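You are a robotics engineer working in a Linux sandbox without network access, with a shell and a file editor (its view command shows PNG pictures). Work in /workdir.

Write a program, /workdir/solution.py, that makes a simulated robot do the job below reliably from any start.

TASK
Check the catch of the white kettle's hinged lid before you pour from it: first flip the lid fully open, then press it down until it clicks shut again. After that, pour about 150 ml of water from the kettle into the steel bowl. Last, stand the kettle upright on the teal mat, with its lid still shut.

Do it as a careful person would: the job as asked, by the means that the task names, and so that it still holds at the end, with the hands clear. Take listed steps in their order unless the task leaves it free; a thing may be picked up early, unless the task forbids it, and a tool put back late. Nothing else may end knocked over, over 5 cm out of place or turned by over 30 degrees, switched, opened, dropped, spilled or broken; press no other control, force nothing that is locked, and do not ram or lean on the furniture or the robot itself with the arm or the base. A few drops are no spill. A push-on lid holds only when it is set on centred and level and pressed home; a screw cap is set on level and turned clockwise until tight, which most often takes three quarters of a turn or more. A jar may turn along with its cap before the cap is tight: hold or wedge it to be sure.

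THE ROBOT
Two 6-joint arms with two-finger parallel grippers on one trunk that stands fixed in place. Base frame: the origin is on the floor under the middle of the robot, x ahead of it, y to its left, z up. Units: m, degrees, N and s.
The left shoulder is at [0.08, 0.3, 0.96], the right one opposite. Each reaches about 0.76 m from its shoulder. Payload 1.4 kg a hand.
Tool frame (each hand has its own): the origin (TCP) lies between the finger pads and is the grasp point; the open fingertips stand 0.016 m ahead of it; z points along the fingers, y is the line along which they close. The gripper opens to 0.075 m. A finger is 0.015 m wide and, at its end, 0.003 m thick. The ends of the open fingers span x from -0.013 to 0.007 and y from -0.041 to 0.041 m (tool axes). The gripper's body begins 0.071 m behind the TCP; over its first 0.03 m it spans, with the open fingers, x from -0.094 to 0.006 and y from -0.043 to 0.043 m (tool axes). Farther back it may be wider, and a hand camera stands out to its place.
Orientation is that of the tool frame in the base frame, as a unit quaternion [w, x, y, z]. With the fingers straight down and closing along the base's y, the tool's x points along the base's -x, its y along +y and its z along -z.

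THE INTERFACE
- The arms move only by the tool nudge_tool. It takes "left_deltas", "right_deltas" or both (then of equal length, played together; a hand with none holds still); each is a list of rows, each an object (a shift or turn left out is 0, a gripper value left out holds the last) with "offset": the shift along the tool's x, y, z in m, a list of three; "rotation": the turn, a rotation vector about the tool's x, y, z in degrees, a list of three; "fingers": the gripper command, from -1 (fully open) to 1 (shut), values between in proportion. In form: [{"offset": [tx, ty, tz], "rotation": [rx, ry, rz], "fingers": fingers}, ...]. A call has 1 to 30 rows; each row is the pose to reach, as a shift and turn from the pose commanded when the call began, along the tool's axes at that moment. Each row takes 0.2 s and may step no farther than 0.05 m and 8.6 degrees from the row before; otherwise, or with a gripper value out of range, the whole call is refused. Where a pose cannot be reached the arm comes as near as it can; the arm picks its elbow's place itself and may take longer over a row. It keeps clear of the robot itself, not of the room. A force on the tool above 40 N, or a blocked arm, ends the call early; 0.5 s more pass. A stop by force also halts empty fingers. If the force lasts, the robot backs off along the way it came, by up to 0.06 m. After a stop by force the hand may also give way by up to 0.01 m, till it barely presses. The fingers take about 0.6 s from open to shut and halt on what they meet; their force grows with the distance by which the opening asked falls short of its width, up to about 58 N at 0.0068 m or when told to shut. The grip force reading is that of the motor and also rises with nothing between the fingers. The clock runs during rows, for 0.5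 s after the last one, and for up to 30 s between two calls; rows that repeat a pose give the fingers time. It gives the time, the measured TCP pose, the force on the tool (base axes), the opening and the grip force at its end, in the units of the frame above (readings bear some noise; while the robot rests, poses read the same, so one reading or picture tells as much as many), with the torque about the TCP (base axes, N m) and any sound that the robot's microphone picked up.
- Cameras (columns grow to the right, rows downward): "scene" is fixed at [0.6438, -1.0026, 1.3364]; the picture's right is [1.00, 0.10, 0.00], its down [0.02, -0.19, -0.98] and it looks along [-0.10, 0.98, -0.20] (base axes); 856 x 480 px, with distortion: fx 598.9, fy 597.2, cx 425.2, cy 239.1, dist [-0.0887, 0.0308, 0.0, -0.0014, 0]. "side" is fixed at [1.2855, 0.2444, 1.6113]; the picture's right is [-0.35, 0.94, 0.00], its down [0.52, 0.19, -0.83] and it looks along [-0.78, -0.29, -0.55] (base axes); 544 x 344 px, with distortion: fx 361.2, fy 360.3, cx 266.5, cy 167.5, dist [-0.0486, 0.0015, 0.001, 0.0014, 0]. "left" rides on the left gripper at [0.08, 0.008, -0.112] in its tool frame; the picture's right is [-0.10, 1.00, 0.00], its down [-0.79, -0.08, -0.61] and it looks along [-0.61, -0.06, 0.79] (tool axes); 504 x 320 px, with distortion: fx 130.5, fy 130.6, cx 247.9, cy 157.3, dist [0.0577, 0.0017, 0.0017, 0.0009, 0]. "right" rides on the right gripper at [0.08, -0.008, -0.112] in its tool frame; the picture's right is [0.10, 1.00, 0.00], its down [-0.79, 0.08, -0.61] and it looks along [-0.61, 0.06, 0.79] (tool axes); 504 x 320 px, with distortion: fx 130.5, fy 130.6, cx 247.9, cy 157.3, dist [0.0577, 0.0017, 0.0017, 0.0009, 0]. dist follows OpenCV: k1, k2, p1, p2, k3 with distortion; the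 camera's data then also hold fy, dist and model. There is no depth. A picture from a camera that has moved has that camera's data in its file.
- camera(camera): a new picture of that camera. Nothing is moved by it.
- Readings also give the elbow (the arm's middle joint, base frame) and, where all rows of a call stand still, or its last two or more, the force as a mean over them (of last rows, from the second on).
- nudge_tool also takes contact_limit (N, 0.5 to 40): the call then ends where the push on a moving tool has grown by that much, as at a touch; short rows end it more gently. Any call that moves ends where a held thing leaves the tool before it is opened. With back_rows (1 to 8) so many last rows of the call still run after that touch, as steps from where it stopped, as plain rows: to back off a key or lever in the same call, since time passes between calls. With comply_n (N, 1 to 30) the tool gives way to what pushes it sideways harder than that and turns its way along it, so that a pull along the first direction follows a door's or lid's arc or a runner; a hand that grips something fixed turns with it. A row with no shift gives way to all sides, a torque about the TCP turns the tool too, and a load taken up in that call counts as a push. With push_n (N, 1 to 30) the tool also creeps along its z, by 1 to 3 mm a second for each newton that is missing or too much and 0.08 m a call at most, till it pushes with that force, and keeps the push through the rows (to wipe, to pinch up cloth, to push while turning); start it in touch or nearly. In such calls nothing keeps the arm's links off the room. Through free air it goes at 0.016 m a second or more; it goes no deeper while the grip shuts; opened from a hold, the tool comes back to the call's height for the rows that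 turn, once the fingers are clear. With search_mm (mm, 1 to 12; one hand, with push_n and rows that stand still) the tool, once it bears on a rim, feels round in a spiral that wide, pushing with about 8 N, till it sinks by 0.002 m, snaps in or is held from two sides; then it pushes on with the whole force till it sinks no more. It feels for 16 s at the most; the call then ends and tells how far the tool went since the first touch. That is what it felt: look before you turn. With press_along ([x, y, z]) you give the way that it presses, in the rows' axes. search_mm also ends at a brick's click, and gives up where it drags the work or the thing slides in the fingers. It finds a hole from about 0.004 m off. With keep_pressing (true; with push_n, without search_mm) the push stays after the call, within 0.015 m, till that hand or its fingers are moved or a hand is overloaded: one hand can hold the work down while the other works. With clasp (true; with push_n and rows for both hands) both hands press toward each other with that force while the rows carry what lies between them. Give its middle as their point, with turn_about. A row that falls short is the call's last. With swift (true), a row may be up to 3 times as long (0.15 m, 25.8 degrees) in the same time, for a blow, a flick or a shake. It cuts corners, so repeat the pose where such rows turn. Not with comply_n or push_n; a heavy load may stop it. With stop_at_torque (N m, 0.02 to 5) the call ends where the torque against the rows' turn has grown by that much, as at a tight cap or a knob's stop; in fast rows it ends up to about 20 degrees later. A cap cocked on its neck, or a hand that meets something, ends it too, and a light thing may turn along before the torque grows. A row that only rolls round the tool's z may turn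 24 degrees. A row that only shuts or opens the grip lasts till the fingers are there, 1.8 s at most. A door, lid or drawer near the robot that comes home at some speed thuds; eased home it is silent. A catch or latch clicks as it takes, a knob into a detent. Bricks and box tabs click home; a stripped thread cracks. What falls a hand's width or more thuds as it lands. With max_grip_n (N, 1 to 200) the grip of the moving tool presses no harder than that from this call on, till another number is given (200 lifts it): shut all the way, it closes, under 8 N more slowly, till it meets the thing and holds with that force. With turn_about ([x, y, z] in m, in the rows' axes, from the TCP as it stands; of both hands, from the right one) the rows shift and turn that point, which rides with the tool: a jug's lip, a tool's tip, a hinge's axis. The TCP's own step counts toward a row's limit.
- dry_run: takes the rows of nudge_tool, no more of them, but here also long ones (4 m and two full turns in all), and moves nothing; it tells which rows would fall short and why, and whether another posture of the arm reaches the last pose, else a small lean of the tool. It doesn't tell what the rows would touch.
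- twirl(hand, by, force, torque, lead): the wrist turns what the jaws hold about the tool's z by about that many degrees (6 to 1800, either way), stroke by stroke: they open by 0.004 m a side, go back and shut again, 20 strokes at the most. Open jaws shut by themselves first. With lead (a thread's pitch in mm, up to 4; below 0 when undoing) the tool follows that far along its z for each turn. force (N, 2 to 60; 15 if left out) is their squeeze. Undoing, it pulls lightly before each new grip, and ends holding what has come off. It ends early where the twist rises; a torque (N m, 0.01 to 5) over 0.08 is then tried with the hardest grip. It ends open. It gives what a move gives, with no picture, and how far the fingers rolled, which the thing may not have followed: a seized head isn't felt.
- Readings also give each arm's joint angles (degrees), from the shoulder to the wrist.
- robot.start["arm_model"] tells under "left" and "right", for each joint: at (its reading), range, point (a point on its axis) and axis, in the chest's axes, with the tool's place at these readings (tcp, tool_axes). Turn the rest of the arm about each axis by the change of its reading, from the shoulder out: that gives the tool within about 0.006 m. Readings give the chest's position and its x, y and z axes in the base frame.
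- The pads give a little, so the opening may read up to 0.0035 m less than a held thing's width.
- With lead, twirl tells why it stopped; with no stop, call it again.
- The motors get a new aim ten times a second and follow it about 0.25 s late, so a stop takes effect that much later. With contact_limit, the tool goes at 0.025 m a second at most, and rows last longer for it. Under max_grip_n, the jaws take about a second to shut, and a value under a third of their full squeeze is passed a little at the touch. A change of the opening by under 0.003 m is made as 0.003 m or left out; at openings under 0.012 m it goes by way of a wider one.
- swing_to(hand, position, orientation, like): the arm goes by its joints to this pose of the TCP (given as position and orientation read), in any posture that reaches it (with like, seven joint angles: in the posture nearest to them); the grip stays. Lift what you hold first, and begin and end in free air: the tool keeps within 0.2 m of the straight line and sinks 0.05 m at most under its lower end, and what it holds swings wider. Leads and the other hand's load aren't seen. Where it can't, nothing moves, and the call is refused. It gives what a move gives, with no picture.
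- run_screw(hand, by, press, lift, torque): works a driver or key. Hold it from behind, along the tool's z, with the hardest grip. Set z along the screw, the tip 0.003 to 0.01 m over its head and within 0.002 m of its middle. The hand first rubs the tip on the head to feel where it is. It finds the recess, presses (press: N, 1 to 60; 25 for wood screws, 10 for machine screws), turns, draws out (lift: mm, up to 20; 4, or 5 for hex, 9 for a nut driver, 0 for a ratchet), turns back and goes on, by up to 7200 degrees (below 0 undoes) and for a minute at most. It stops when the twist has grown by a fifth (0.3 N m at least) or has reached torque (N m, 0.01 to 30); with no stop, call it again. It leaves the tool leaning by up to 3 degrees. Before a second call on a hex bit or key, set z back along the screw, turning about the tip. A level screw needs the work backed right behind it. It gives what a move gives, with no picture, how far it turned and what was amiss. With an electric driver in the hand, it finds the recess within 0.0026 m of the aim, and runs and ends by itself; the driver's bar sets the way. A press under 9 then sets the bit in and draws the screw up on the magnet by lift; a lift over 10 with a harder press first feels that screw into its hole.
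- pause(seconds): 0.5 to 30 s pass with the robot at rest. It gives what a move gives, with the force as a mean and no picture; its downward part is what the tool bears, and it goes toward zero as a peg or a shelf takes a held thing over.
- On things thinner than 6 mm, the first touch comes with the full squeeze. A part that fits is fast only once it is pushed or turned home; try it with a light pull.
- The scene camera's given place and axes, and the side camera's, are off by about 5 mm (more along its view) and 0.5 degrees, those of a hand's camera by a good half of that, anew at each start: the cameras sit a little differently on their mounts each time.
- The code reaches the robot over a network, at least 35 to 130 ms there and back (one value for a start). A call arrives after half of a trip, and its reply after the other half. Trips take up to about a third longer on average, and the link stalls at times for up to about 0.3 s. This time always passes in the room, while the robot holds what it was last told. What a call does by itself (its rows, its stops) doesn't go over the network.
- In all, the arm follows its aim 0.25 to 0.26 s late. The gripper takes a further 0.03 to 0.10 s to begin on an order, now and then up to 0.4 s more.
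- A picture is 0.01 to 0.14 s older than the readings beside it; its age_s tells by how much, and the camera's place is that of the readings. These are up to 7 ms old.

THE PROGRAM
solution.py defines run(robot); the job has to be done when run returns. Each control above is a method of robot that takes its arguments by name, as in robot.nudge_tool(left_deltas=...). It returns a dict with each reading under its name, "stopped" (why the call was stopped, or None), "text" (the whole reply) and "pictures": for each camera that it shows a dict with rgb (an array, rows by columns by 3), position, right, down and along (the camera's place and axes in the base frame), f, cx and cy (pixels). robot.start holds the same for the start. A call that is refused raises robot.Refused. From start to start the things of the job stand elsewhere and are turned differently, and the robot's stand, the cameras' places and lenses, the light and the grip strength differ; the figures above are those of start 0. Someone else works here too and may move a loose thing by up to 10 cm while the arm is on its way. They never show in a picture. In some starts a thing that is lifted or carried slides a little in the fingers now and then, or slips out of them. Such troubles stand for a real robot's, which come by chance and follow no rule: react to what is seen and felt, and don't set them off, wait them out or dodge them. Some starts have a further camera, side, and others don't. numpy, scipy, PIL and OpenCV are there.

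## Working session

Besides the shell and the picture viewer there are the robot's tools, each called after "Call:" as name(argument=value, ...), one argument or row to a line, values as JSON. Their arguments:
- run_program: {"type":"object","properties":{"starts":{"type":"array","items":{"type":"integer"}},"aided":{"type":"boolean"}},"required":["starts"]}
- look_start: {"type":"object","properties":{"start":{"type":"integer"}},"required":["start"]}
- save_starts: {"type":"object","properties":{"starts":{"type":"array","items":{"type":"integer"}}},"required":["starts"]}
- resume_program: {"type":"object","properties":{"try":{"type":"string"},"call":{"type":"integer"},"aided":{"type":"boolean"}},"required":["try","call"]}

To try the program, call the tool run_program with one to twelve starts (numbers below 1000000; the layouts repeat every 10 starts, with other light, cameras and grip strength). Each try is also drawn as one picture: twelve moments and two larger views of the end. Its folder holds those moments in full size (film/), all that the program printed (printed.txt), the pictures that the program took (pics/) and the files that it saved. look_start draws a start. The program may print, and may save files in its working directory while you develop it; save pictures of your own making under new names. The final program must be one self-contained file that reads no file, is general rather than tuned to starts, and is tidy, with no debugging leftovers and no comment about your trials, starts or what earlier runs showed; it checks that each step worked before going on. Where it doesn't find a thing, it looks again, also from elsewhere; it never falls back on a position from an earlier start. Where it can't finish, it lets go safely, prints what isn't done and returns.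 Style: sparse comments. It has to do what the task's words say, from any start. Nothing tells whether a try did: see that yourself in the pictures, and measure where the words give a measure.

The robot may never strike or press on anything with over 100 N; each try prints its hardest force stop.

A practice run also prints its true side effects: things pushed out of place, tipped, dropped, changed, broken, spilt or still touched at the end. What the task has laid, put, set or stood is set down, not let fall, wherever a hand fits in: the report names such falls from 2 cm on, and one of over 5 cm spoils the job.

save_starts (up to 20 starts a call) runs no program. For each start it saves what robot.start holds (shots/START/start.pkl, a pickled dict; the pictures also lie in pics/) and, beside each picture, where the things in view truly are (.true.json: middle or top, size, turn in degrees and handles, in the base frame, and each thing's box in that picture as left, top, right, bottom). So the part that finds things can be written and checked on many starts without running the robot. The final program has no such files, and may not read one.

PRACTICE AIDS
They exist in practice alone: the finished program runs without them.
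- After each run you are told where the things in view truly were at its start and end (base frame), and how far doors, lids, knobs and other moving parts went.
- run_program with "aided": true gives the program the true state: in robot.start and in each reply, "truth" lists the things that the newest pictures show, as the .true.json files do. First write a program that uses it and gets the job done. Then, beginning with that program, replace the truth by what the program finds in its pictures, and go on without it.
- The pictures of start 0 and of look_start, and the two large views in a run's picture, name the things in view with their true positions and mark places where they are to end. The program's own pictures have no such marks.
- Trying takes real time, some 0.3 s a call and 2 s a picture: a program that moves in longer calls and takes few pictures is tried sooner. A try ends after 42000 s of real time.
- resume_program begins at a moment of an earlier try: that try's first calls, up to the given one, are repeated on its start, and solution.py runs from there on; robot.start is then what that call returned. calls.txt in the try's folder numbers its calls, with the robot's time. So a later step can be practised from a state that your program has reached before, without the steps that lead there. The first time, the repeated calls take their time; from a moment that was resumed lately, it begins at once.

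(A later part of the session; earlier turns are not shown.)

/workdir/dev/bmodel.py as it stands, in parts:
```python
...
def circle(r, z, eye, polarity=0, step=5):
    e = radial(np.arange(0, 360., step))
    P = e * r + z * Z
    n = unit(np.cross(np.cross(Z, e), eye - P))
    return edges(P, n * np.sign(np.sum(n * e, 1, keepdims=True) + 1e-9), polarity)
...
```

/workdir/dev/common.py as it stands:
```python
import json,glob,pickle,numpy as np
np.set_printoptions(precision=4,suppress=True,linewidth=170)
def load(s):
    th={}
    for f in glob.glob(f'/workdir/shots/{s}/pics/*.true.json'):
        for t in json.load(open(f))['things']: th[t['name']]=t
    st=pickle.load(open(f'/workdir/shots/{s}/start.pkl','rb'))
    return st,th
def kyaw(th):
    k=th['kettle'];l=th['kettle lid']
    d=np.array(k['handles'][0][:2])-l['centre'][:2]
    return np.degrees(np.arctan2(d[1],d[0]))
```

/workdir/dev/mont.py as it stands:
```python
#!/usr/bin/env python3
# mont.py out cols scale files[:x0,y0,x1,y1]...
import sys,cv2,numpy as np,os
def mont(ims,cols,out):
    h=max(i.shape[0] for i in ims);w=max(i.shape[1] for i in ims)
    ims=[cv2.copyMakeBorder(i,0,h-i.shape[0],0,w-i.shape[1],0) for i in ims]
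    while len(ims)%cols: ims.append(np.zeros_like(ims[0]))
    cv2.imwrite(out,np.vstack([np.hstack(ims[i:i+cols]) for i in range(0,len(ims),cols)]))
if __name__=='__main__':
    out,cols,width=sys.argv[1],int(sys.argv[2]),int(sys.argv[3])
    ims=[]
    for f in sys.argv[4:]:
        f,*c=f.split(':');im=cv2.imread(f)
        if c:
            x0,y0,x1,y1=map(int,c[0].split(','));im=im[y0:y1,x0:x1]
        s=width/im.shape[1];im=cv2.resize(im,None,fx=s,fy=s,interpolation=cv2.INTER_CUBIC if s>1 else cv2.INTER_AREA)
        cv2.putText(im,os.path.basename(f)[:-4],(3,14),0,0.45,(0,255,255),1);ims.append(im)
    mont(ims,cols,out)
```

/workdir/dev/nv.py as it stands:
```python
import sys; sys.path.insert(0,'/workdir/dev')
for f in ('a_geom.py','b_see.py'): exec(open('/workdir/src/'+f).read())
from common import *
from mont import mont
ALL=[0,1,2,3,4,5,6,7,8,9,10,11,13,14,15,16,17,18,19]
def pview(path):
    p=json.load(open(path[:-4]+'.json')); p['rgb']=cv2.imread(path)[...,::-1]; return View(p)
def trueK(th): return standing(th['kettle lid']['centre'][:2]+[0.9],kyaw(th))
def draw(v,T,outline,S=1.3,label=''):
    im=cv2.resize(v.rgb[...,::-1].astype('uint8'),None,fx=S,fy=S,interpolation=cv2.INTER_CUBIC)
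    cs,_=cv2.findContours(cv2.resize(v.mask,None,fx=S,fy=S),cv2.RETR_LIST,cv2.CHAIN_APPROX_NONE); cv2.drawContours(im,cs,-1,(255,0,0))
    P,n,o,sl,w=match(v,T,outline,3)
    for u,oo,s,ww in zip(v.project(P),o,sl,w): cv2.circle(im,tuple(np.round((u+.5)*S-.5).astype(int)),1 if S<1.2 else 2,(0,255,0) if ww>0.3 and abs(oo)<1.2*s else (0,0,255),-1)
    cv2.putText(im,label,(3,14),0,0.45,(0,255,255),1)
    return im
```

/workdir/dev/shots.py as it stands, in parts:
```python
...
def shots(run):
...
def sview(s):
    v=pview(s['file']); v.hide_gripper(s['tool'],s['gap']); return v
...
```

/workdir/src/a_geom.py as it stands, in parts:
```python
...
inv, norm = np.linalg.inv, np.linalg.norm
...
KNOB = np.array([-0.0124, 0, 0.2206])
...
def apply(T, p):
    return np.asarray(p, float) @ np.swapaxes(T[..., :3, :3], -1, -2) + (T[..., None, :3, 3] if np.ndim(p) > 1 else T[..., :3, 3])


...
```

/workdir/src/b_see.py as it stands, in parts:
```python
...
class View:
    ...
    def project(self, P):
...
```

```bash
cd /workdir; cat src/a_geom.py src/b_see.py
```

```text
"""Checks the kettle's lid catch, pours 150 ml into the bowl and stands the kettle on the mat.

Poses are 4 x 4 matrices. The kettle's frame has its origin under the middle of the lid and x toward the handle.
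"""
import contextlib
import copy

import cv2
import numpy as np
from scipy.spatial.transform import Rotation

X, Y, Z = np.eye(3)
inv, norm = np.linalg.inv, np.linalg.norm

TABLE = 0.9
KNOB = np.array([-0.0124, 0, 0.2206])
HINGE = np.array([0.059, 0, 0.199])
SPOUT = np.array([-0.082, 0, 0.195])
BOWL_RADIUS, BOWL_HEIGHT = 0.13, 0.125
MAT_HALF, MAT_HEIGHT = 0.0925, 0.006
STIFFNESS = np.array([80, 80, 80, 10, 10, 10])  # N m per radian, shoulder to wrist
JOINT_SPREAD = np.array([1.5, 2.5, 2.5, 3, 3, 5])  # degrees by which their readings may be off
HALF_OPEN = -0.3
LOW, HIGH = 0.045, 0.165  # heights at which the kettle is carried
AMOUNT, WATER = 150, 0.00981  # ml, N per ml
ENTRY_TILT, SAFE_TILT, FULL_TILT = 55, 64, 110


class Trouble(Exception):
    pass


class Refusal(Trouble):
    pass


# ---- geometry

def unit(v):
    return np.asarray(v, float) / norm(v, axis=-1, keepdims=True)


def wrap(deg):
    return (deg + 180) % 360 - 180


def radial(deg):
    a = np.radians(deg)
    return np.stack([np.cos(a), np.sin(a), np.zeros_like(a)], -1)


def heading(v):
    return np.degrees(np.arctan2(v[..., 1], v[..., 0]))


def turn(axis, deg):
    vectors = np.multiply.outer(np.radians(deg), unit(axis))
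    return Rotation.from_rotvec(vectors.reshape(-1, 3)).as_matrix().reshape(vectors.shape + (3,))


def pose(R=np.eye(3), p=(0, 0, 0)):
    T = np.zeros(np.broadcast_shapes(np.shape(R)[:-2], np.shape(p)[:-1]) + (4, 4))
    T[..., :3, :3], T[..., :3, 3], T[..., 3, 3] = R, p, 1
    return T


def shift(T, d):
    return pose(T[..., :3, :3], T[..., :3, 3] + d)


def about(point, axis, deg):
    R = turn(axis, deg)
    return pose(R, point - R @ point)


def apply(T, p):
    return np.asarray(p, float) @ np.swapaxes(T[..., :3, :3], -1, -2) + (T[..., None, :3, 3] if np.ndim(p) > 1 else T[..., :3, 3])


def twist(A, B):
    return Rotation.from_matrix(np.swapaxes(A[..., :3, :3], -1, -2) @ B[..., :3, :3]).as_rotvec()


def apart(A, B):
    return norm(A[..., :3, 3] - B[..., :3, 3], axis=-1), np.degrees(norm(twist(A, B), axis=-1))


def blend(A, B, t):
    t = np.asarray(t, float)[..., None]
    return pose(A[..., :3, :3] @ Rotation.from_rotvec(twist(A, B) * t).as_matrix(), A[..., :3, 3] * (1 - t) + B[..., :3, 3] * t)


def standing(place, yaw):
    return pose(turn(Z, yaw), place)


def yaw_of(T):
    return heading(T[..., :3, 0])


class Chain:
    """Kinematics of one arm: yaw, three pitches, wrist yaw, roll."""

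    def __init__(self, start, side):
        model, used = start["arm_model"][side], [0, 1, 3, 4, 5, 6]
        chest = pose(np.array(start["chest axes"]).T, start["chest position"])
        self.at = np.array(model["at"])[used]
        self.low, self.high = np.array(model["range"])[used].T
        self.points = apply(chest, np.array(model["point"])[used])
        self.axes = unit(np.array(model["axis"])[used] @ chest[:3, :3].T)
        self.tool = chest @ pose(Rotation.from_matrix(np.array(model["tool_axes"]).T).as_matrix(), model["tcp"])
        P, A, self.square = self.lines(np.array([0, 0, 90, 90, 90, 0.]))
        wrist = np.array([P[5][0], P[5][1], P[4][2]])
        self.wrist = apply(inv(self.square), wrist)
        self.signs = np.sign([A[0][2], A[4][0], A[5][2]])
        self.base, self.shoulder = P[0], P[1] - P[0]
        self.upper, self.fore, self.neck = norm(P[2] - P[1]), norm(P[3] - P[2]), norm(wrist - P[3])
        self.crook = np.degrees(np.arctan2(P[3][2] - P[2][2], P[3][0] - P[2][0]))

    def lines(self, q):
        """A point and the direction of each joint's axis, and the tool's pose."""
        T, points, axes = np.eye(4), [], []
        for i, (point, axis) in enumerate(zip(self.points, self.axes)):
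            T = T @ about(point, axis, q[..., i] - self.at[i])
            points.append(apply(T, point))
            axes.append(T[..., :3, :3] @ axis)
        return points, axes, T @ self.tool

    def forward(self, q):
        return self.lines(np.asarray(q, float))[2]

    def inverse(self, T):
        w = apply(T, self.wrist) - self.base
        R = turn(Z, -heading(w)) @ T[..., :3, :3]
        pitch = np.degrees(np.arctan2(R[..., 0, 2], R[..., 2, 2])) % 360
        side = np.degrees(np.arcsin(np.clip(R[..., 1, 2], -1, 1)))
        roll = yaw_of(turn(X, -side) @ turn(Y, 180 - pitch) @ R @ self.square[:3, :3].T)
        r = norm(w[..., :2], axis=-1) - self.shoulder[0] - self.neck * np.sin(np.radians(pitch))
        h = w[..., 2] - self.shoulder[2] - self.neck * np.cos(np.radians(pitch))
        bend = np.arccos(np.clip((r * r + h * h - self.upper ** 2 - self.fore ** 2) / (2 * self.upper * self.fore), -1, 1))
        lean = np.degrees(np.arctan2(r, h) - np.arctan2(self.fore * np.sin(bend), self.upper + self.fore * np.cos(bend)))
        elbow = np.degrees(bend) + self.crook
        return np.stack([heading(w) * self.signs[0], lean, elbow, wrap(pitch - lean - elbow),
                         90 + side * self.signs[1], roll * self.signs[2]], -1)

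    def sag(self, q, force, point):
        """How far each joint gives, in degrees, under a force (base axes) at a point (tool axes)."""
        points, axes, T = self.lines(q)
        torques = [np.sum(a * np.cross(apply(T, point) - p, force), -1) for p, a in zip(points, axes)]
        return np.degrees(np.stack(torques, -1) / STIFFNESS)

    def margin(self, T, force=None, point=None):
        """Degrees left to the nearest joint limit or to a stretched elbow, also for the command that bears a force."""
        q = self.inverse(T)
        postures = np.array([q] if force is None else [q, q - self.sag(q, force, point)])
        limits = np.minimum(postures - self.low, self.high - postures).min(-1)
        return np.minimum(limits, (postures[..., 2] - self.crook - 20) / 2).min(0)


# ---- seeing: known outlines are fitted to the edges in a picture

class View:
    """A picture with its camera; T takes camera coordinates to the base frame."""

    def __init__(self, picture):
        self.rgb = np.asarray(picture["rgb"], np.float32)[..., :3]
        axes = np.array([picture["right"], picture["down"], picture["along"]], float).T
        self.T = pose(Rotation.from_matrix(axes).as_matrix(), picture["position"])
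        self.focal = np.array([picture["f"], picture.get("fy", picture["f"])])
        self.centre = np.array([picture["cx"], picture["cy"]])
        self.distortion = picture.get("dist", [0] * 5)
        self.size = np.array(self.rgb.shape[1::-1])
        gray = cv2.GaussianBlur(self.rgb.mean(2), (0, 0), 0.6)
        self.gray = gray / np.float32(np.percentile(gray, 90))
        self.mask = np.zeros(gray.shape, np.uint8)

    def project(self, P):
        P = (P - self.T[:3, 3]) @ self.T[:3, :3]
        x, y = np.moveaxis(P[..., :2] / np.maximum(P[..., 2:], 1e-3), -1, 0)
        k1, k2, p1, p2, k3 = self.distortion
        r2 = np.minimum(x * x + y * y, 9 if k1 > 0 else 2.5)
        k = 1 + r2 * (k1 + r2 * (k2 + r2 * k3))
        bent = [x * k + 2 * p1 * x * y + p2 * (r2 + 2 * x * x), y * k + p1 * (r2 + 2 * y * y) + 2 * p2 * x * y]
        return np.stack(bent, -1) * self.focal + self.centre

    def shows(self, P):
        uv = self.project(P)
        ahead = (P - self.T[:3, 3]) @ self.T[:3, 2] > 0.02
        return ahead & np.all((uv > 3) & (uv < self.size - 4), -1) & (sample(self.mask, uv) == 0)

    def hide(self, P):
        hull = cv2.convexHull(self.project(P).round().astype(np.int32))
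        cv2.fillConvexPoly(self.mask, hull, 255)
        cv2.polylines(self.mask, [hull], True, 255, 8)

    def hide_gripper(self, tool, opening):
        blocks = [[(x, y, z) for x in (-0.094, 0.006) for y in (-0.045, 0.045) for z in (-0.097, -0.069)],
                  [0.03 * e + (-0.044, 0, z) for e in radial(np.arange(0, 360, 20)) for z in (-0.09, -0.14)]]
        finger = np.array([(0.003, 0, 0.017), (-0.011, 0, 0.017), (0.003, 0.004, 0.017), (-0.011, 0.004, 0.017),
                           (0.008, 0, -0.07), (0.008, 0.028, -0.065), (-0.09, 0, -0.06), (-0.09, 0.025, -0.06)])
        blocks += [(finger + opening / 2 * Y) * [1, s, 1] for s in (1, -1)]
        for block in blocks:
            self.hide(apply(tool, block))


def sample(image, uv):
    flat = np.asarray(uv, np.float32).reshape(-1, 2)
    grid = np.concatenate([flat, np.zeros((1024 - len(flat) % 1024, 2), np.float32)]).reshape(-1, 1024, 2)
    values = cv2.remap(image, grid, None, cv2.INTER_LINEAR, borderMode=cv2.BORDER_REPLICATE)
    return values.reshape((-1,) + image.shape[2:])[:len(flat)].reshape(uv.shape[:-1] + image.shape[2:])


def edges(points, across, polarity):
    """Outline samples as rows: point, direction across the edge, and 1 if brighter that way, -1 if darker, else 0."""
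    return np.column_stack([points, unit(np.broadcast_to(across, points.shape)), np.full(len(points), polarity)])


def ring(radius, height, eye, polarity, toward, angles):
    """A level circle; toward is the way across it, as a radial and an upward part."""
    e = radial(angles)
    points = e * radius + height * Z
    across = np.cross(np.cross(Z, e), eye - points)
    return edges(points, across * np.sign(np.sum(across * (toward[0] * e + toward[1] * Z), 1, keepdims=True) + 1e-12), polarity)


def limb(r, z, eye, polarity, centre=np.zeros(3)):
    """The silhouette of a body of revolution with this profile."""
    eye = eye - centre
    nr, nz = unit(np.column_stack([np.gradient(z), -np.gradient(r)])).T
    cos = (nr * r + nz * (z - eye[2])) / (nr * norm(eye[:2]) + 1e-9)
    r, z, nr, nz, cos = (v[np.abs(cos) < 1, None] for v in (r, z, nr, nz, cos))
    sides = [radial(heading(eye) + s * np.degrees(np.arccos(cos[:, 0]))) for s in (1, -1)]
    return np.concatenate([edges(e * r + z * Z + centre, e * nr + nz * Z, polarity) for e in sides])


def tube(line, radius, eye):
    along, sight = unit(np.gradient(line, axis=0)), eye - line
    toward = sight - along * np.sum(sight * along, 1, keepdims=True)
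    distance = norm(toward, axis=1, keepdims=True)
    sideways, k = unit(np.cross(along, sight)), np.minimum(radius / distance, 0.9)
    keep = distance[:, 0] > 1.5 * radius
    normals = [s * np.sqrt(1 - k * k) * sideways + k * toward / distance for s in (1, -1)]
    return np.concatenate([edges((line + radius * n)[keep], n[keep], 1) for n in normals])


def handle_line():
    corners = np.array([(0.063, 0, 0.177), (0.1194, 0, 0.1824), (0.1288, 0, 0.0489), (0.076, 0, 0.034)])
    t = np.linspace(0, 1, 6)[:, None]
    upper, lower = [(1 - t) ** 2 * c * unit(a - b) + t * t * c * unit(d - b) + b
                    for a, b, d, c in [(*corners[:3], 0.034), (*corners[1:], 0.028)]]
    return np.concatenate([np.linspace(corners[0], upper[0], 12)[:-1], upper, np.linspace(upper[-1], lower[0], 14)[1:-1],
                           lower, np.linspace(lower[-1], corners[3], 5)[1:-1]])


HANDLE = handle_line()
SHELL = np.array([r * e + z * Z for e in radial(np.arange(0, 360, 30)) for r, z in ((0.08, 0), (0.07, 0.1), (0.06, 0.2))])


def wall(z):
    return np.polyval(np.polyfit([0.02, 0.1, 0.18], [0.0776, 0.0703, 0.0606], 2), z)


def unhidden(E, eye, handle):
    P = E[:, :3]
    sight = unit(eye - P)
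    Q = P[:, None] + sight[:, None] * np.arange(0.006, 0.2, 0.006)[:, None]
    r, z = norm(Q[..., :2], axis=-1), Q[..., 2]
    hidden = np.any((z > 0.001) & (z < 0.209 - 0.012 * (r / 0.058) ** 2) & (r < wall(np.clip(z, 0.02, 0.18)) - 0.0015), 1)
    if handle:
        v = HANDLE - P[:, None]
        t = np.sum(v * sight[:, None], 2)
        hidden |= np.any((t > 0.012) & (np.sum(v * v, 2) - t * t < 0.0102 ** 2), 1)
    return E[~hidden]


def round_parts(eye, step, gap):
    """The kettle's wall, foot and lid, leaving out this many degrees to both sides of the spout."""
    angles = np.arange(0, 360, step)
    top = angles[(np.abs(angles - 180) >= gap) & (np.abs(wrap(angles)) >= gap / 2)]
    z, dome, e = np.arange(0.025, 0.166, step * 0.0016), np.linspace(1, 0.1, 30), radial(top)
    sight = eye - (0.0579 * e + 0.2 * Z)
    far = (np.sum(sight * e, 1) < 0) & (np.sum(sight * (0.42 * e + Z), 1) > 0)
    return [limb(wall(z), z, eye, 0), ring(0.0792, 0, eye, 1, (1, -1), angles), ring(0.0776, 0.0134, eye, 1, (0, 1), angles),
            ring(0.0583, 0.193, eye, -1, (0, 1), top), ring(0.0579, 0.2, eye, 1, (1, 1), top)[far],
            limb(0.0579 * dome, 0.2104 - 0.0104 * dome ** 2, eye, 1)]


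def round_outline(eye):
    return unhidden(np.concatenate(round_parts(eye, 9, 0)), eye, False)


def kettle_outline(eye):
    head, z = np.radians(np.linspace(-80, 85, 12)), np.linspace(0.04, 0.143, 10)
    parts = round_parts(eye, 5, 40) + [tube(HANDLE[:14], 0.0114, eye), tube(HANDLE[14:], 0.0108, eye)]
    parts.append(limb(0.0117 * np.cos(head) ** 0.6, KNOB[2] + 0.0049 * np.sin(head), eye, 1, KNOB * X))
    for e, s in ((radial(-113.1), -1), (radial(-92.5), 1)):  # the sides of the gauge
        if unit(eye - 0.07 * e - 0.1 * Z) @ e > 0.35:
            parts.append(edges(np.outer(wall(z) + 0.0005, e) + np.outer(z, Z), s * np.cross(Z, e), 1))
    return unhidden(np.concatenate(parts), eye, True)


def bowl_outline(eye):
    angles, z = np.arange(0, 360, 5), np.linspace(0.002, 0.11, 24)
    r = np.interp(z, [0, 0.012, 0.03, 0.042, 0.055, 0.07, 0.085, 0.1, 0.112],
                  [0.0563, 0.0696, 0.0882, 0.0986, 0.1065, 0.1128, 0.1172, 0.1195, 0.1207])
    facing = radial(angles) @ radial(heading(eye))
    return np.concatenate([ring(BOWL_RADIUS, 0.1235, eye, 0, (1, 0), angles), limb(r, z, eye, 0),
                           ring(0.1229, 0.12, eye, 0, (1, 0), angles[facing < 0.3]), ring(0.0563, 0, eye, 0, (1, 0), angles[facing > 0.6])])


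def mat_outline(eye):
    return np.concatenate([edges(n * MAT_HALF + np.outer(np.linspace(-0.075, 0.075, 16), np.cross(Z, n))
                                 + Z * MAT_HEIGHT * (eye @ n < MAT_HALF), n, -1) for n in radial(np.arange(4) * 90)])


def match(view, T, outline, reach):
    """Looks across each sample in view for an edge. Gives the points, the normals in the picture,
    the edges' offsets and the offsets to be tolerated (pixels), and the edges' strengths."""
    E = outline(apply(inv(T), view.T[:3, 3]))
    E = E[view.shows(apply(T, E[:, :3]))]
    P = apply(T, E[:, :3])
    uv = view.project(P)
    per_metre = (view.project(P + 1e-4 * E[:, 3:6] @ T[:3, :3].T) - uv) / 1e-4 + 1e-9
    n = unit(per_metre)
    slack = np.hypot(0.65, 0.0005 * norm(per_metre, axis=1))
    steps = np.arange(-reach - 1.5, reach + 1.51, 0.5)
    grid = uv[:, None, None] + steps[:, None, None] * n[:, None, None] + np.array([[-1], [0], [1]]) * (n[:, ::-1] * [1, -1])[:, None, None]
    line = sample(view.gray, grid).mean(2)
    g = line[:, 4:] - line[:, :-4]
    g = np.where(E[:, 6:] == 0, np.abs(g), g * E[:, 6:])
    left, g, right, steps = g[:, :-2], g[:, 1:-1], g[:, 2:], steps[3:-3]
    peak = (g >= right) & (g > left)
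    best = np.arange(len(P)), np.argmax(np.where(peak, np.minimum(g, 0.2) * np.exp(-0.7 * (steps / reach) ** 2), -1), 1)
    offset = steps[best[1]] + 0.25 * np.clip((left - right) / (left - 2 * g + right - 1e-9), -1, 1)[best]
    return P, n, offset, slack, (np.clip((g - 0.015) / 0.07, 0, 1) * peak)[best]


def fit(view, outline, prior, spread, reaches, pivot=(0, 0, 0.1)):
    """Refines a pose, whose spread is given in its own axes (m, degrees). Gives it with the share of the outline found."""
    spread = np.array(spread) * np.r_[1, 1, 1, np.radians([1, 1, 1])]

    def at(x):
        return prior @ pose(p=pivot) @ pose(Rotation.from_rotvec(x[3:]).as_matrix(), x[:3]) @ inv(pose(p=pivot))

    x = np.zeros(6)
    for reach in reaches:
        P, n, offset, slack, strength = match(view, at(x), outline, reach)
        if len(P) < 20:
            return at(x), 0
        own, uv = apply(inv(at(x)), P), view.project(P)
        J = np.stack([np.sum((view.project(apply(at(x + d), own)) - uv) * n, 1) / 1e-5 for d in np.eye(6) * 1e-5], 1)
        step = np.zeros(6)
        for scale in np.array([0.8, 0.5, 0.3, 0.3]) * reach:
            weight = 0.15 * strength / slack ** 2 / (1 + ((offset - J @ step) / np.maximum(scale, slack)) ** 2) ** 2
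            step = np.linalg.solve((J.T * weight) @ J + np.diag(spread ** -2), (J.T * weight) @ offset - x / spread ** 2)
        x = x + step
    return at(x), np.mean(strength * np.exp(-0.5 * ((offset - J @ step) / slack) ** 2))


def best_of(fits):
    return max(fits, key=lambda f: f[1])


def yaw_scores(view, T, yaws):
    """How well the kettle's outline agrees with the picture when it is turned about the axis of T."""
    scores = []
    for yaw in yaws:
        _, _, offset, slack, strength = match(view, T @ standing((0, 0, 0), yaw - yaw_of(T)), kettle_outline, 4)
        scores.append(np.sum(strength * np.exp(-0.1 * (offset / slack) ** 2) - 0.35))
    return np.array(scores)


PLACES = np.array([(x, y, TABLE) for x in np.arange(0.3, 0.95, 0.008) for y in np.arange(-0.6, 0.6, 0.008)])
CORNERS = np.array([(0, 0, 0)] + [(x, y, z) for x in (-1, 1) for y in (-1, 1) for z in (-1, 1)])
FIXED_SPREAD = [0.02, 0.02, 0.012, 0.5, 0.5, 8]
HAND_SPREAD = [0.015, 0.015, 0.015, 3, 3, 4]


def find_near(view, K):
    """Finds the kettle in a hand camera's picture, searching ever farther round where it is expected."""
    T, score = fit(view, kettle_outline, K, HAND_SPREAD, (6, 4, 3, 3, 3))
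    for size, reaches in ((0.011, (12, 8, 6, 4, 3, 3)), (0.024, (24, 16, 12, 8, 6, 4, 3, 3))):
        if score < 0.66:
            T, score = best_of([(T, score)] + [fit(view, kettle_outline, K @ pose(p=size * d), HAND_SPREAD, reaches) for d in CORNERS])
    fits = [fit(view, kettle_outline, T @ standing((0, 0, 0), a), HAND_SPREAD, (8, 5, 3, 3)) for a in range(-18, 19, 6)]
    return max(fits, key=lambda f: yaw_scores(view, f[0], [yaw_of(f[0])])[0] - 0.4 * abs(wrap(yaw_of(f[0]) - yaw_of(T))))


def find_round(view, outline, last=None):
    """Searches the table for an upright body of revolution, unless it still stands about where it was last."""
    if last is not None:
        T, score = fit(view, outline, pose(p=last), FIXED_SPREAD, (12, 8, 6, 4, 3, 2))
        if score > 0.5:
            return T, score
    eye = view.T[:3, 3] - PLACES
    E = outline(np.array([np.median(norm(eye[:, :2], axis=1)), 0, eye[0, 2]]))
    T = standing(PLACES, heading(eye))
    P = apply(T, E[:, :3])
    uv = view.project(P)
    n = unit(view.project(apply(T, E[:, :3] + 1e-4 * E[:, 3:6])) - uv + 1e-12)
    soft = np.log(cv2.GaussianBlur(view.gray, (0, 0), 1.8) + 0.15)
    slope = sample(np.dstack([cv2.Sobel(soft, -1, 1, 0), cv2.Sobel(soft, -1, 0, 1)]) / 8, uv)
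    across, along = np.sum(slope * n, -1), np.abs(np.sum(slope * n[..., ::-1] * [1, -1], -1))
    evidence = np.where(E[:, 6] == 0, (np.abs(across) - 0.7 * along) / 0.03, (across * E[:, 6] - 0.7 * along) / 0.08)
    score = np.mean(np.clip(evidence, -0.3, 1) * view.shows(P), 1)
    fits = []
    for _ in range(4):
        place = PLACES[np.argmax(score)]
        score[norm(PLACES - place, axis=1) < 0.04] = -1
        fits.append(fit(view, outline, pose(p=place), FIXED_SPREAD, (6, 4, 3, 2, 2)))
    return best_of(fits)


def find_mat(view, kettle):
    r, g, b = [c / np.median(c) for c in cv2.GaussianBlur(view.rgb, (0, 0), 0.7).transpose(2, 0, 1)]
    view = copy.deepcopy(view)
    view.gray = np.clip(((g + b) / 2 - r - np.abs(g - b)) / (g + b + 0.1), 0, 0.3).astype(np.float32) * 1.5
    view.hide(apply(kettle, SHELL))
    teal = ((sample(view.gray, view.project(PLACES)) > 0.2) & view.shows(PLACES)).reshape(-1, 150).astype(np.float32)
    if teal.sum() < 12:
        return np.eye(4), 0
    near = PLACES[(teal.ravel() > 0) & (norm(PLACES - PLACES[np.argmax(cv2.blur(teal, (23, 23)))], axis=1) < 0.2)]
    starts = [standing(np.r_[centre, TABLE], yaw) for yaw in range(0, 90, 15)
              for centre in (near[:, :2].mean(0), cv2.minEnclosingCircle(near[:, :2].astype(np.float32))[0])]
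    return best_of([fit(view, mat_outline, T, [0.03, 0.03, 0.002, 0.3, 0.3, 15], (12, 8, 6, 4, 3, 2), (0, 0, 0)) for T in starts])
```

```bash
cd /workdir; grep -v "     go " runs/034_start123/log.txt | cut -c1-230 | head -120; cat dev/shots.py
```

```text
[   0.0     0 #0] == withdraw gaps 0.075 0.075
[   2.4     2 #1] == withdraw gaps 0.075 0.075
[   4.8     9 #4] find bowl [ 0.575 -0.219  0.900] [0.81 0.57] [[0.582, -0.218, 0.962]]
[   4.8    10 #4] find kettle [0.443 0.154 0.900] [0.47 0.57]  lid -0.0 [0.448, 0.152, 1.099] yaw 167.0 tilt 0 foot 0.9
[   4.8    10 #4]    yaw 165
[   4.8    10 #4] == start_over gaps 0.075 0.075
[  11.4    18 #6]   sight l 0.84 K [0.443 0.149 0.898] yaw 167 up [0.00 0.02] tool [ 0.063 -0.010  0.282]  lid -0.0 [0.448, 0.152, 1.099] yaw 167.0 tilt 0 foot 0.9
[  11.4    21 #8] find kettle [0.443 0.154 0.900] [0.46 0.58]  lid -0.0 [0.448, 0.152, 1.099] yaw 167.0 tilt 0 foot 0.9
[  11.4    21 #8]    yaw 167
[  17.8    28 #11]   sight r 0.78 K [0.454 0.168 0.924] yaw 167 up [-0.03 -0.06] tool [0.149 0.084 0.179]  lid -0.0 [0.448, 0.152, 1.099] yaw 167.0 tilt 0 foot 0.9
[  20.2    31 #14]   sight r 0.8 K [0.453 0.161 0.924] yaw 166 up [-0.03 -0.04] tool [0.126 0.062 0.104]  lid -0.0 [0.448, 0.152, 1.099] yaw 167.0 tilt 0 foot 0.9
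[  22.4    34 #17]   sight r 0.76 K [0.452 0.163 0.925] yaw 164 up [-0.04 -0.06] tool [0.122 0.036 0.095]  lid -0.0 [0.448, 0.152, 1.099] yaw 167.0 tilt 0 foot 0.9
[  23.6    37 #19]   sight r 0.78 K [0.452 0.168 0.922] yaw 167 up [-0.04 -0.08] tool [ 0.125 -0.015  0.091]  lid -0.0 [0.447, 0.153, 1.099] yaw 166.0 tilt 0 foot 0.9
[  25.0    40 #21]   grip r 0.71 0.0208 held [ 0.126 -0.015  0.092] [-0.01 -0.96 -0.28] com [ 0.0050 -0.1191 -0.0103] K [0.452 0.166 0.923] up [-0.05 -0.08  1.00] W 11  lid -0.0 [0.447, 0.154, 1.099] yaw 165.0 tilt 0 foot 0.9
[  25.0    40 #21] calibrated [0.1 0.2 0.9 3.2 0.2 0.1]
[  25.0    40 #21] == take_handle gaps 0.075 0.0208
[  25.0    41 #22]   sight l 0.77 K [0.442 0.151 0.900] yaw 165 up [0.00 0.01] tool [0.028 0.002 0.271]  lid -0.0 [0.447, 0.154, 1.099] yaw 165.0 tilt 0 foot 0.9
[  26.3    44 #24]   sight l 0.84 K [0.441 0.153 0.903] yaw 165 up [0.02 0.01] tool [0.002 0.003 0.262]  lid -0.0 [0.447, 0.154, 1.099] yaw 165.0 tilt 0 foot 0.9
[  27.2    46 #26]   sight l 0.86 K [0.441 0.153 0.903] yaw 165 up [0.02 0.01] tool [-0.001  0.001  0.260]  lid -0.0 [0.447, 0.154, 1.099] yaw 165.0 tilt 0 foot 0.9
[  30.0    53 #30]   sight l 0.77 K [0.441 0.154 0.903] yaw 165 up [0.02 0.01] tool [-0.003  0.001  0.238]  lid -0.0 [0.447, 0.154, 1.099] yaw 165.0 tilt 0 foot 0.9
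[  31.7    57 #33]   sight l 0.78 K [0.442 0.153 0.903] yaw 166 up [0.02 0.01] tool [-0.003  0.000  0.226]  lid -0.0 [0.447, 0.154, 1.099] yaw 165.0 tilt 0 foot 0.9
[  34.1    61 #35] TROUBLE in take_knob the knob is not between the fingers best 0.78  lid -0.0 [0.447, 0.154, 1.099] yaw 165.0 tilt 0 foot 0.9
[  34.1    61 #35] TROUBLE in check_lid the knob is not between the fingers best 0.78  lid -0.0 [0.447, 0.154, 1.099] yaw 165.0 tilt 0 foot 0.9
Trying again: the knob is not between the fingers.
[  37.2    67 #38] == withdraw gaps 0.0488 0.0208
[  43.6    77 #42] == withdraw gaps 0.0488 0.0488
[  48.0    83 #45] find bowl [ 0.575 -0.219  0.900] [0.82 0.56] [[0.582, -0.218, 0.962]]
[  48.0    84 #45] find kettle [0.443 0.157 0.900] [0.48 0.56]  lid -0.0 [0.448, 0.153, 1.099] yaw 165.0 tilt 0 foot 0.9
[  48.0    85 #45]    yaw 165
[  48.0    85 #45] == start_over gaps 0.0488 0.0488
[  51.6    88 #47]   sight l 0.83 K [0.440 0.152 0.899] yaw 164 up [0.03 0.00] tool [ 0.066 -0.007  0.285]  lid -0.0 [0.448, 0.153, 1.099] yaw 165.0 tilt 0 foot 0.9
[  51.6    91 #49] find kettle [0.443 0.157 0.900] [0.48 0.56]  lid -0.0 [0.448, 0.153, 1.099] yaw 165.0 tilt 0 foot 0.9
[  51.6    91 #49]    yaw 164
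[  58.0    99 #52]   sight r 0.82 K [0.454 0.169 0.924] yaw 164 up [-0.02 -0.06] tool [0.154 0.082 0.178]  lid -0.0 [0.448, 0.153, 1.099] yaw 165.0 tilt 0 foot 0.9
[  60.4   102 #55]   sight r 0.8 K [0.454 0.162 0.925] yaw 163 up [-0.03 -0.05] tool [0.126 0.063 0.108]  lid -0.0 [0.448, 0.153, 1.099] yaw 165.0 tilt 0 foot 0.9
[  62.3   104 #58]   sight r 0.76 K [0.452 0.164 0.924] yaw 162 up [-0.03 -0.06] tool [0.122 0.035 0.096]  lid -0.0 [0.448, 0.153, 1.099] yaw 165.0 tilt 0 foot 0.9
[  65.9   110 #63]   sight r 0.74 K [0.451 0.167 0.923] yaw 161 up [-0.04 -0.07] tool [ 0.125 -0.010  0.094]  lid -0.0 [0.447, 0.155, 1.099] yaw 163.0 tilt 0 foot 0.9
[  71.2   118 #70]   grip r 0.72 0.0205 held [ 0.127 -0.012  0.087] [ 0.02 -0.96 -0.27] com [ 0.0038 -0.1189 -0.0120] K [0.443 0.155 0.900] up [ 0.01 -0.02  1.00] W 11  lid -0.0 [0.447, 0.156, 1.099] yaw 162.0 tilt 0 foot 0.9
[  71.2   118 #70] calibrated [ 0.3  0.3  1.0  3.1 -0.0 -0.8]
[  71.2   118 #70] == take_handle gaps 0.0488 0.0205
[  71.2   119 #71]   sight l 0.83 K [0.437 0.154 0.901] yaw 162 up [0.04 0.01] tool [0.027 0.003 0.275]  lid -0.0 [0.447, 0.156, 1.099] yaw 162.0 tilt 0 foot 0.9
[  72.5   121 #73]   sight l 0.86 K [0.441 0.156 0.903] yaw 162 up [0.01 0.01] tool [-0.003  0.003  0.266]  lid -0.0 [0.447, 0.156, 1.099] yaw 162.0 tilt 0 foot 0.9
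[  74.3   125 #76]   sight l 0.84 K [0.441 0.156 0.903] yaw 162 up [0.02 0.01] tool [-0.003  0.000  0.258]  lid -0.0 [0.447, 0.156, 1.099] yaw 162.0 tilt 0 foot 0.9
[  75.3   128 #78]   sight l 0.74 K [0.442 0.156 0.903] yaw 162 up [0.01 0.01] tool [-0.003  0.000  0.237]  lid -0.0 [0.447, 0.156, 1.099] yaw 162.0 tilt 0 foot 0.9
[  76.3   130 #80]   sight l 0.78 K [0.442 0.155 0.903] yaw 162 up [0.02 0.01] tool [-0.003 -0.001  0.225]  lid -0.0 [0.447, 0.156, 1.099] yaw 162.0 tilt 0 foot 0.9
[  79.6   137 #84]   sight l 0.79 K [0.445 0.156 0.902] yaw 163 up [0.01 0.01] tool [-0.003 -0.002  0.220]  lid -0.0 [0.447, 0.156, 1.099] yaw 162.0 tilt 0 foot 0.9
[  79.6   137 #84] == take_knob gaps 0.0217 0.0205
[ 100.8   179 #111] popped gaps 0.0215 0.0205 errL [-3.  1. -4.] errR [12. -4. -3.] F [0. 0. 0.] [0. 0. 0.]  lid 39.7 [0.448, 0.153, 1.136] yaw 161.0 tilt 0 foot 0.9
[ 103.8   186 #114] swung 95 est 84.3 gaps 0.0215 0.0205 errL [5. 1. 1.] errR [ 7. -2. -4.] F [0. 0. 0.] [0. 0. 0.]  lid 82.0 [0.405, 0.171, 1.157] yaw 162.0 tilt 1 foot 0.898
[ 106.7   191 #115] >> nudge_tool ['stopped in row 10 (left hand): the held thing left the tool; the commanded pose is now the measured one']
[ 106.7   191 #115] TROUBLE in swing_lid the left arm was stopped (stopped in row 10 (left hand): the held thing left the tool; the commanded pose is now the measured one) best 0  lid 82.0 [0.405, 0.171, 1.157] yaw 162.0 tilt 1 fo
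[ 112.2   201 #119] swung 85 est 85.0 gaps 0.0488 0.0205 errL [ 1.  1. -0.] errR [10. -3. -3.] F [0. 0. 0.] [0. 0. 0.]  lid 2.9 [0.458, 0.152, 1.102] yaw 162.0 tilt 0 foot 0.9
[ 118.6   212 #122] swung 15 est 15.6 gaps 0.0 0.0205 errL [ 0. -1.  1.] errR [10. -3. -3.] F [0. 0. 0.] [0. 0. 0.]  lid 2.9 [0.458, 0.152, 1.102] yaw 162.0 tilt 0 foot 0.9
[ 118.6   212 #122] TROUBLE in check_lid the lid hasn't followed the hand best 0  lid 2.9 [0.458, 0.152, 1.102] yaw 162.0 tilt 0 foot 0.9
Trying again: the lid hasn't followed the hand.
[ 122.2   218 #125] == withdraw gaps 0.0484 0.0205
[ 128.5   226 #129] == withdraw gaps 0.0484 0.0486
[ 132.8   231 #132] find bowl [ 0.575 -0.219  0.900] [0.81 0.56] [[0.582, -0.218, 0.962]]
[ 132.8   231 #132] find kettle [0.452 0.155 0.900] [0.46 0.55]  lid 2.9 [0.458, 0.152, 1.102] yaw 162.0 tilt 0 foot 0.9
[ 132.8   232 #132]    yaw 160
[ 132.8   232 #132] == start_over gaps 0.0484 0.0486
[ 136.3   235 #134]   sight l 0.85 K [0.456 0.148 0.901] yaw 162 up [-0.01  0.02] tool [ 0.062 -0.004  0.285]  lid 2.9 [0.458, 0.152, 1.102] yaw 162.0 tilt 0 foot 0.9
[ 136.3   237 #136] find kettle [0.453 0.154 0.900] [0.45 0.55]  lid 2.9 [0.458, 0.152, 1.102] yaw 162.0 tilt 0 foot 0.9
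[ 136.3   237 #136]    yaw 162
[ 142.7   243 #139]   sight r 0.71 K [0.466 0.167 0.926] yaw 161 up [-0.05 -0.07] tool [0.139 0.084 0.184]  lid 2.9 [0.458, 0.152, 1.102] yaw 162.0 tilt 0 foot 0.9
[ 145.1   246 #142]   sight r 0.77 K [0.461 0.161 0.924] yaw 159 up [-0.03 -0.04] tool [0.117 0.067 0.105]  lid 2.9 [0.458, 0.152, 1.102] yaw 162.0 tilt 0 foot 0.9
[ 147.0   248 #145]   sight r 0.74 K [0.462 0.163 0.924] yaw 159 up [-0.04 -0.07] tool [0.126 0.031 0.094]  lid 2.9 [0.458, 0.152, 1.102] yaw 162.0 tilt 0 foot 0.9
[ 149.0   251 #148]   sight r 0.72 K [0.461 0.165 0.922] yaw 159 up [-0.03 -0.07] tool [ 0.125 -0.011  0.094]  lid 2.9 [0.457, 0.153, 1.102] yaw 160.0 tilt 0 foot 0.9
[ 151.3   255 #151]   grip r 0.71 0.0207 held [ 0.126 -0.013  0.093] [ 0.01 -0.97 -0.26] com [ 0.0067 -0.1189 -0.0107] K [0.454 0.154 0.901] up [-0.01  0.00  1.00] W 11  lid 2.9 [0.457, 0.155, 1.102] yaw 159.0 tilt 0 foot 0.9
[ 151.3   255 #151] calibrated [ 0.2  0.3  1.1  2.7  0.1 -0.0]
[ 151.3   255 #151] == take_handle gaps 0.0484 0.0207
[ 151.3   255 #152]   sight l 0.78 K [0.456 0.150 0.904] yaw 160 up [-0.01  0.02] tool [0.027 0.004 0.273]  lid 2.9 [0.457, 0.155, 1.102] yaw 159.0 tilt 0 foot 0.9
[ 152.7   258 #154]   sight l 0.9 K [0.457 0.151 0.906] yaw 159 up [-0.01  0.02] tool [-0.002  0.004  0.266]  lid 2.9 [0.457, 0.155, 1.102] yaw 159.0 tilt 0 foot 0.9
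[ 153.7   261 #156]   sight l 0.86 K [0.458 0.152 0.906] yaw 160 up [-0.02  0.02] tool [-0.004  0.002  0.261]  lid 2.9 [0.457, 0.155, 1.102] yaw 159.0 tilt 0 foot 0.9
[ 155.4   264 #159]   sight l 0.77 K [0.458 0.151 0.906] yaw 159 up [-0.02  0.02] tool [-0.004 -0.001  0.237]  lid 2.9 [0.457, 0.155, 1.102] yaw 159.0 tilt 0 foot 0.9
[ 156.4   266 #161]   sight l 0.76 K [0.461 0.151 0.906] yaw 160 up [-0.03  0.02] tool [-0.003 -0.000  0.223]  lid 2.9 [0.457, 0.155, 1.102] yaw 159.0 tilt 0 foot 0.9
[ 158.8   270 #163] TROUBLE in take_knob the knob is not between the fingers best 0.76  lid 2.9 [0.457, 0.155, 1.102] yaw 159.0 tilt 0 foot 0.9
[ 158.8   270 #163] TROUBLE in check_lid the knob is not between the fingers best 0.76  lid 2.9 [0.457, 0.155, 1.102] yaw 159.0 tilt 0 foot 0.9
Trying again: the knob is not between the fingers.
[ 161.7   275 #166] == withdraw gaps 0.0488 0.0207
[ 168.2   284 #170] == withdraw gaps 0.0488 0.0488
[ 172.6   288 #173] find bowl [ 0.575 -0.219  0.900] [0.81 0.57] [[0.582, -0.218, 0.962]]
[ 172.6   289 #173] find kettle [0.454 0.156 0.900] [0.49 0.57]  lid 2.9 [0.459, 0.154, 1.102] yaw 159.0 tilt 0 foot 0.9
[ 172.6   290 #173]    yaw 160
[ 172.6   290 #173] == start_over gaps 0.0488 0.0488
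[ 176.1   293 #175]   sight l 0.86 K [0.458 0.149 0.902] yaw 159 up [-0.01  0.02] tool [ 0.058 -0.001  0.283]  lid 2.9 [0.459, 0.154, 1.102] yaw 159.0 tilt 0 foot 0.9
[ 176.1   295 #177] find kettle [0.454 0.156 0.900] [0.49 0.56]  lid 2.9 [0.459, 0.154, 1.102] yaw 159.0 tilt 0 foot 0.9
[ 176.1   295 #177]    yaw 159
[ 182.6   300 #180]   sight r 0.73 K [0.467 0.171 0.922] yaw 159 up [-0.04 -0.08] tool [0.144 0.077 0.184]  lid 2.9 [0.459, 0.154, 1.102] yaw 159.0 tilt 0 foot 0.9
[ 185.0   303 #183]   sight r 0.8 K [0.464 0.162 0.924] yaw 159 up [-0.03 -0.04] tool [0.123 0.063 0.102]  lid 2.9 [0.459, 0.154, 1.102] yaw 159.0 tilt 0 foot 0.9
[ 187.8   306 #187]   sight r 0.77 K [0.463 0.163 0.924] yaw 158 up [-0.04 -0.06] tool [0.123 0.033 0.095]  lid 2.9 [0.459, 0.154, 1.102] yaw 159.0 tilt 0 foot 0.9
[ 189.7   309 #190]   sight r 0.66 K [0.462 0.165 0.922] yaw 157 up [-0.03 -0.06] tool [ 0.124 -0.010  0.092]  lid 2.9 [0.459, 0.154, 1.102] yaw 159.0 tilt 0 foot 0.9
[ 191.8   313 #193]   grip r 0.7 0.0208 held [ 0.127 -0.012  0.093] [ 0.02 -0.96 -0.26] com [ 0.0067 -0.1191 -0.0112] K [0.455 0.152 0.900] up [-0.00  0.00  1.00] W 11  lid 2.9 [0.459, 0.155, 1.102] yaw 158.0 tilt 0 foot 0.9
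[ 191.8   313 #193] calibrated [ 0.2  0.6  1.0  2.1 -0.1  0.1]
[ 191.8   313 #193] == take_handle gaps 0.0488 0.0208
[ 191.8   313 #194]   sight l 0.81 K [0.457 0.152 0.903] yaw 157 up [-0.00  0.02] tool [0.027 0.006 0.272]  lid 2.9 [0.459, 0.155, 1.102] yaw 158.0 tilt 0 foot 0.9
[ 193.1   316 #196]   sight l 0.86 K [0.458 0.153 0.906] yaw 159 up [-0.01  0.02] tool [-0.003  0.003  0.264]  lid 2.9 [0.459, 0.155, 1.102] yaw 158.0 tilt 0 foot 0.9
[ 195.6   320 #200]   sight l 0.83 K [0.459 0.152 0.906] yaw 157 up [-0.01  0.02] tool [-0.002 -0.000  0.258]  lid 2.9 [0.459, 0.155, 1.102] yaw 158.0 tilt 0 foot 0.9
[ 196.6   322 #202]   sight l 0.75 K [0.463 0.152 0.906] yaw 158 up [-0.03  0.02] tool [-0.005 -0.001  0.237]  lid 2.9 [0.459, 0.155, 1.102] yaw 158.0 tilt 0 foot 0.9
[ 199.1   326 #206]   sight l 0.74 K [0.461 0.151 0.906] yaw 158 up [-0.03  0.02] tool [-0.003 -0.002  0.224]  lid 2.9 [0.459, 0.155, 1.102] yaw 158.0 tilt 0 foot 0.9
[ 201.5   330 #208] TROUBLE in take_knob the knob is not between the fingers best 0.74  lid 2.9 [0.459, 0.155, 1.102] yaw 158.0 tilt 0 foot 0.9
[ 201.5   330 #208] TROUBLE in check_lid the knob is not between the fingers best 0.74  lid 2.9 [0.459, 0.155, 1.102] yaw 158.0 tilt 0 foot 0.9
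Not done: check the lid's catch, pour the water, stand the kettle on the mat. Reason: the knob is not between the fingers.
[ 204.6   335 #211] == withdraw gaps 0.0488 0.0208
[ 211.0   343 #215] == withdraw gaps 0.0488 0.0488
[ 215.4   347 #218] find bowl [ 0.575 -0.219  0.900] [0.81 0.55] [[0.582, -0.218, 0.962]]
[ 215.4   348 #218] find kettle [0.455 0.158 0.900] [0.48 0.56]  lid 2.9 [0.46, 0.154, 1.102] yaw 157.0 tilt 0 foot 0.9
[ 215.4   349 #218]    yaw 160
[ 215.4   349 #218] == start_over gaps 0.0488 0.0488
# shots.py run idx... : draws fits logged in shots.pkl
import sys; sys.path.insert(0,'/workdir/dev')
from nv import *
import glob, pickle
def shots(run):
    S=pickle.load(open(f'/workdir/runs/{run}/shots.pkl','rb')); files=[f for f in sorted(glob.glob(f'/workdir/runs/{run}/pics/*.png')) if f.endswith(('left.png','right.png')) and '/000_' not in f]
    k=0; seen={}
    for s in S:
        if s['n'] not in seen:
            # match by the camera's place
            best=min(files,key=lambda f:(not f.endswith(s['camera']+'.png'))*9+norm(np.array(json.load(open(f[:-4]+'.json'))['position'])-apply(s['tool'],[0.08,0.008*(1 if s['camera']=='left' else -1),-0.112]))+2e-5*abs(int(f.split('/')[-1][:3])-s['n']*1.1))
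            seen[s['n']]=best
        s['file']=seen[s['n']]
    return S
def sview(s):
    v=pview(s['file']); v.hide_gripper(s['tool'],s['gap']); return v
if __name__=='__main__':
    ims=[]
    for a in sys.argv[2:]:
        run,idx=a.split(':'); S=shots(run)
        for i in idx.split(','):
            s=S[int(i)]; ims.append(draw(sview(s),s['K'],kettle_outline,1.3,f"{run} {i} {s['file'].split('/')[-1]}"))
    mont(ims,int(sys.argv[1]),'/tmp/o.png')
```

```bash
cd /workdir/dev; cat nv.py | head -40; ls ../runs | grep 034; cat > t_knob.py <<'EOF'
import sys; sys.path.insert(0,'/workdir/dev')
from shots import *
ims=[]
for run in sys.argv[1:]:
    S=shots(run)
    c=0
    for i,s in enumerate(S):
        if s['camera']!='left' or s['tag']!='sight': continue
        k=apply(inv(s['tool'])@s['K'],KNOB)
        if norm(k)<0.016 and c<3:
            c+=1
            v=sview(s)
            im=cv2.resize(v.rgb.astype(np.uint8),None,fx=4,fy=4,interpolation=cv2.INTER_CUBIC)
            for p,col in [((0,0,0),(255,0,0))]+[((x,sg*s['gap']/2,0.016),(0,255,0)) for x in (0.002,-0.0085) for sg in (1,-1)]+[(k,(0,255,255))]:
                uv=(v.project(apply(s['tool'],np.array([p],float)))[0]+0.5)*4-0.5
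                cv2.circle(im,tuple(uv.round().astype(int)),3,col,-1)
            im=im[105*4:205*4,195*4:315*4].copy()
            cv2.putText(im,f"{run} {i} gap {s['gap']} k {np.round(k*1000,1)}",(4,14),0,0.45,(255,255,0),1)
            ims.append(im)
while len(ims)%3: ims.append(ims[0]*0)
Image.fromarray(np.vstack([np.hstack(ims[i:i+3]) for i in range(0,len(ims),3)])).save('/tmp/o.png')
EOF
python3 t_knob.py 034_start123 034_start124 034_start119
```

```text
import sys; sys.path.insert(0,'/workdir/dev')
for f in ('a_geom.py','b_see.py'): exec(open('/workdir/src/'+f).read())
from common import *
from mont import mont
ALL=[0,1,2,3,4,5,6,7,8,9,10,11,13,14,15,16,17,18,19]
def pview(path):
    p=json.load(open(path[:-4]+'.json')); p['rgb']=cv2.imread(path)[...,::-1]; return View(p)
def trueK(th): return standing(th['kettle lid']['centre'][:2]+[0.9],kyaw(th))
def draw(v,T,outline,S=1.3,label=''):
    im=cv2.resize(v.rgb[...,::-1].astype('uint8'),None,fx=S,fy=S,interpolation=cv2.INTER_CUBIC)
    cs,_=cv2.findContours(cv2.resize(v.mask,None,fx=S,fy=S),cv2.RETR_LIST,cv2.CHAIN_APPROX_NONE); cv2.drawContours(im,cs,-1,(255,0,0))
    P,n,o,sl,w=match(v,T,outline,3)
    for u,oo,s,ww in zip(v.project(P),o,sl,w): cv2.circle(im,tuple(np.round((u+.5)*S-.5).astype(int)),1 if S<1.2 else 2,(0,255,0) if ww>0.3 and abs(oo)<1.2*s else (0,0,255),-1)
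    cv2.putText(im,label,(3,14),0,0.45,(0,255,255),1)
    return im
034_start119
034_start123
034_start130
034_start131
034_start133
034_start134
034_start135
034_start136
034_start137
034_start138
034_start139Traceback (most recent call last):
  File "/workdir/dev/t_knob.py", line 5, in <module>
    S=shots(run)
  File "/workdir/dev/shots.py", line 6, in shots
    S=pickle.load(open(f'/workdir/runs/{run}/shots.pkl','rb')); files=[f for f in sorted(glob.glob(f'/workdir/runs/{run}/pics/*.png')) if f.endswith(('left.png','right.png')) and '/000_' not in f]
                  ~~~~^^^^^^^^^^^^^^^^^^^^^^^^^^^^^^^^^^^^^^^
FileNotFoundError: [Errno 2] No such file or directory: '/workdir/runs/034_start124/shots.pkl'
```

```bash
cd /workdir/dev; python3 t_knob.py 034_start123 034_start133 034_start119; grep -h "== take_knob" ../runs/034*/log.txt | awk '{print $(NF-1)}' | sort | uniq -c
```

```text
      1 0.0217
      2 0.0224
      3 0.0226
      3 0.0227
     10 0.0228
      3 0.0229Traceback (most recent call last):
  File "/workdir/dev/t_knob.py", line 21, in <module>
    Image.fromarray(np.vstack([np.hstack(ims[i:i+3]) for i in range(0,len(ims),3)])).save('/tmp/o.png')
    ^^^^^
NameError: name 'Image' is not defined
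```

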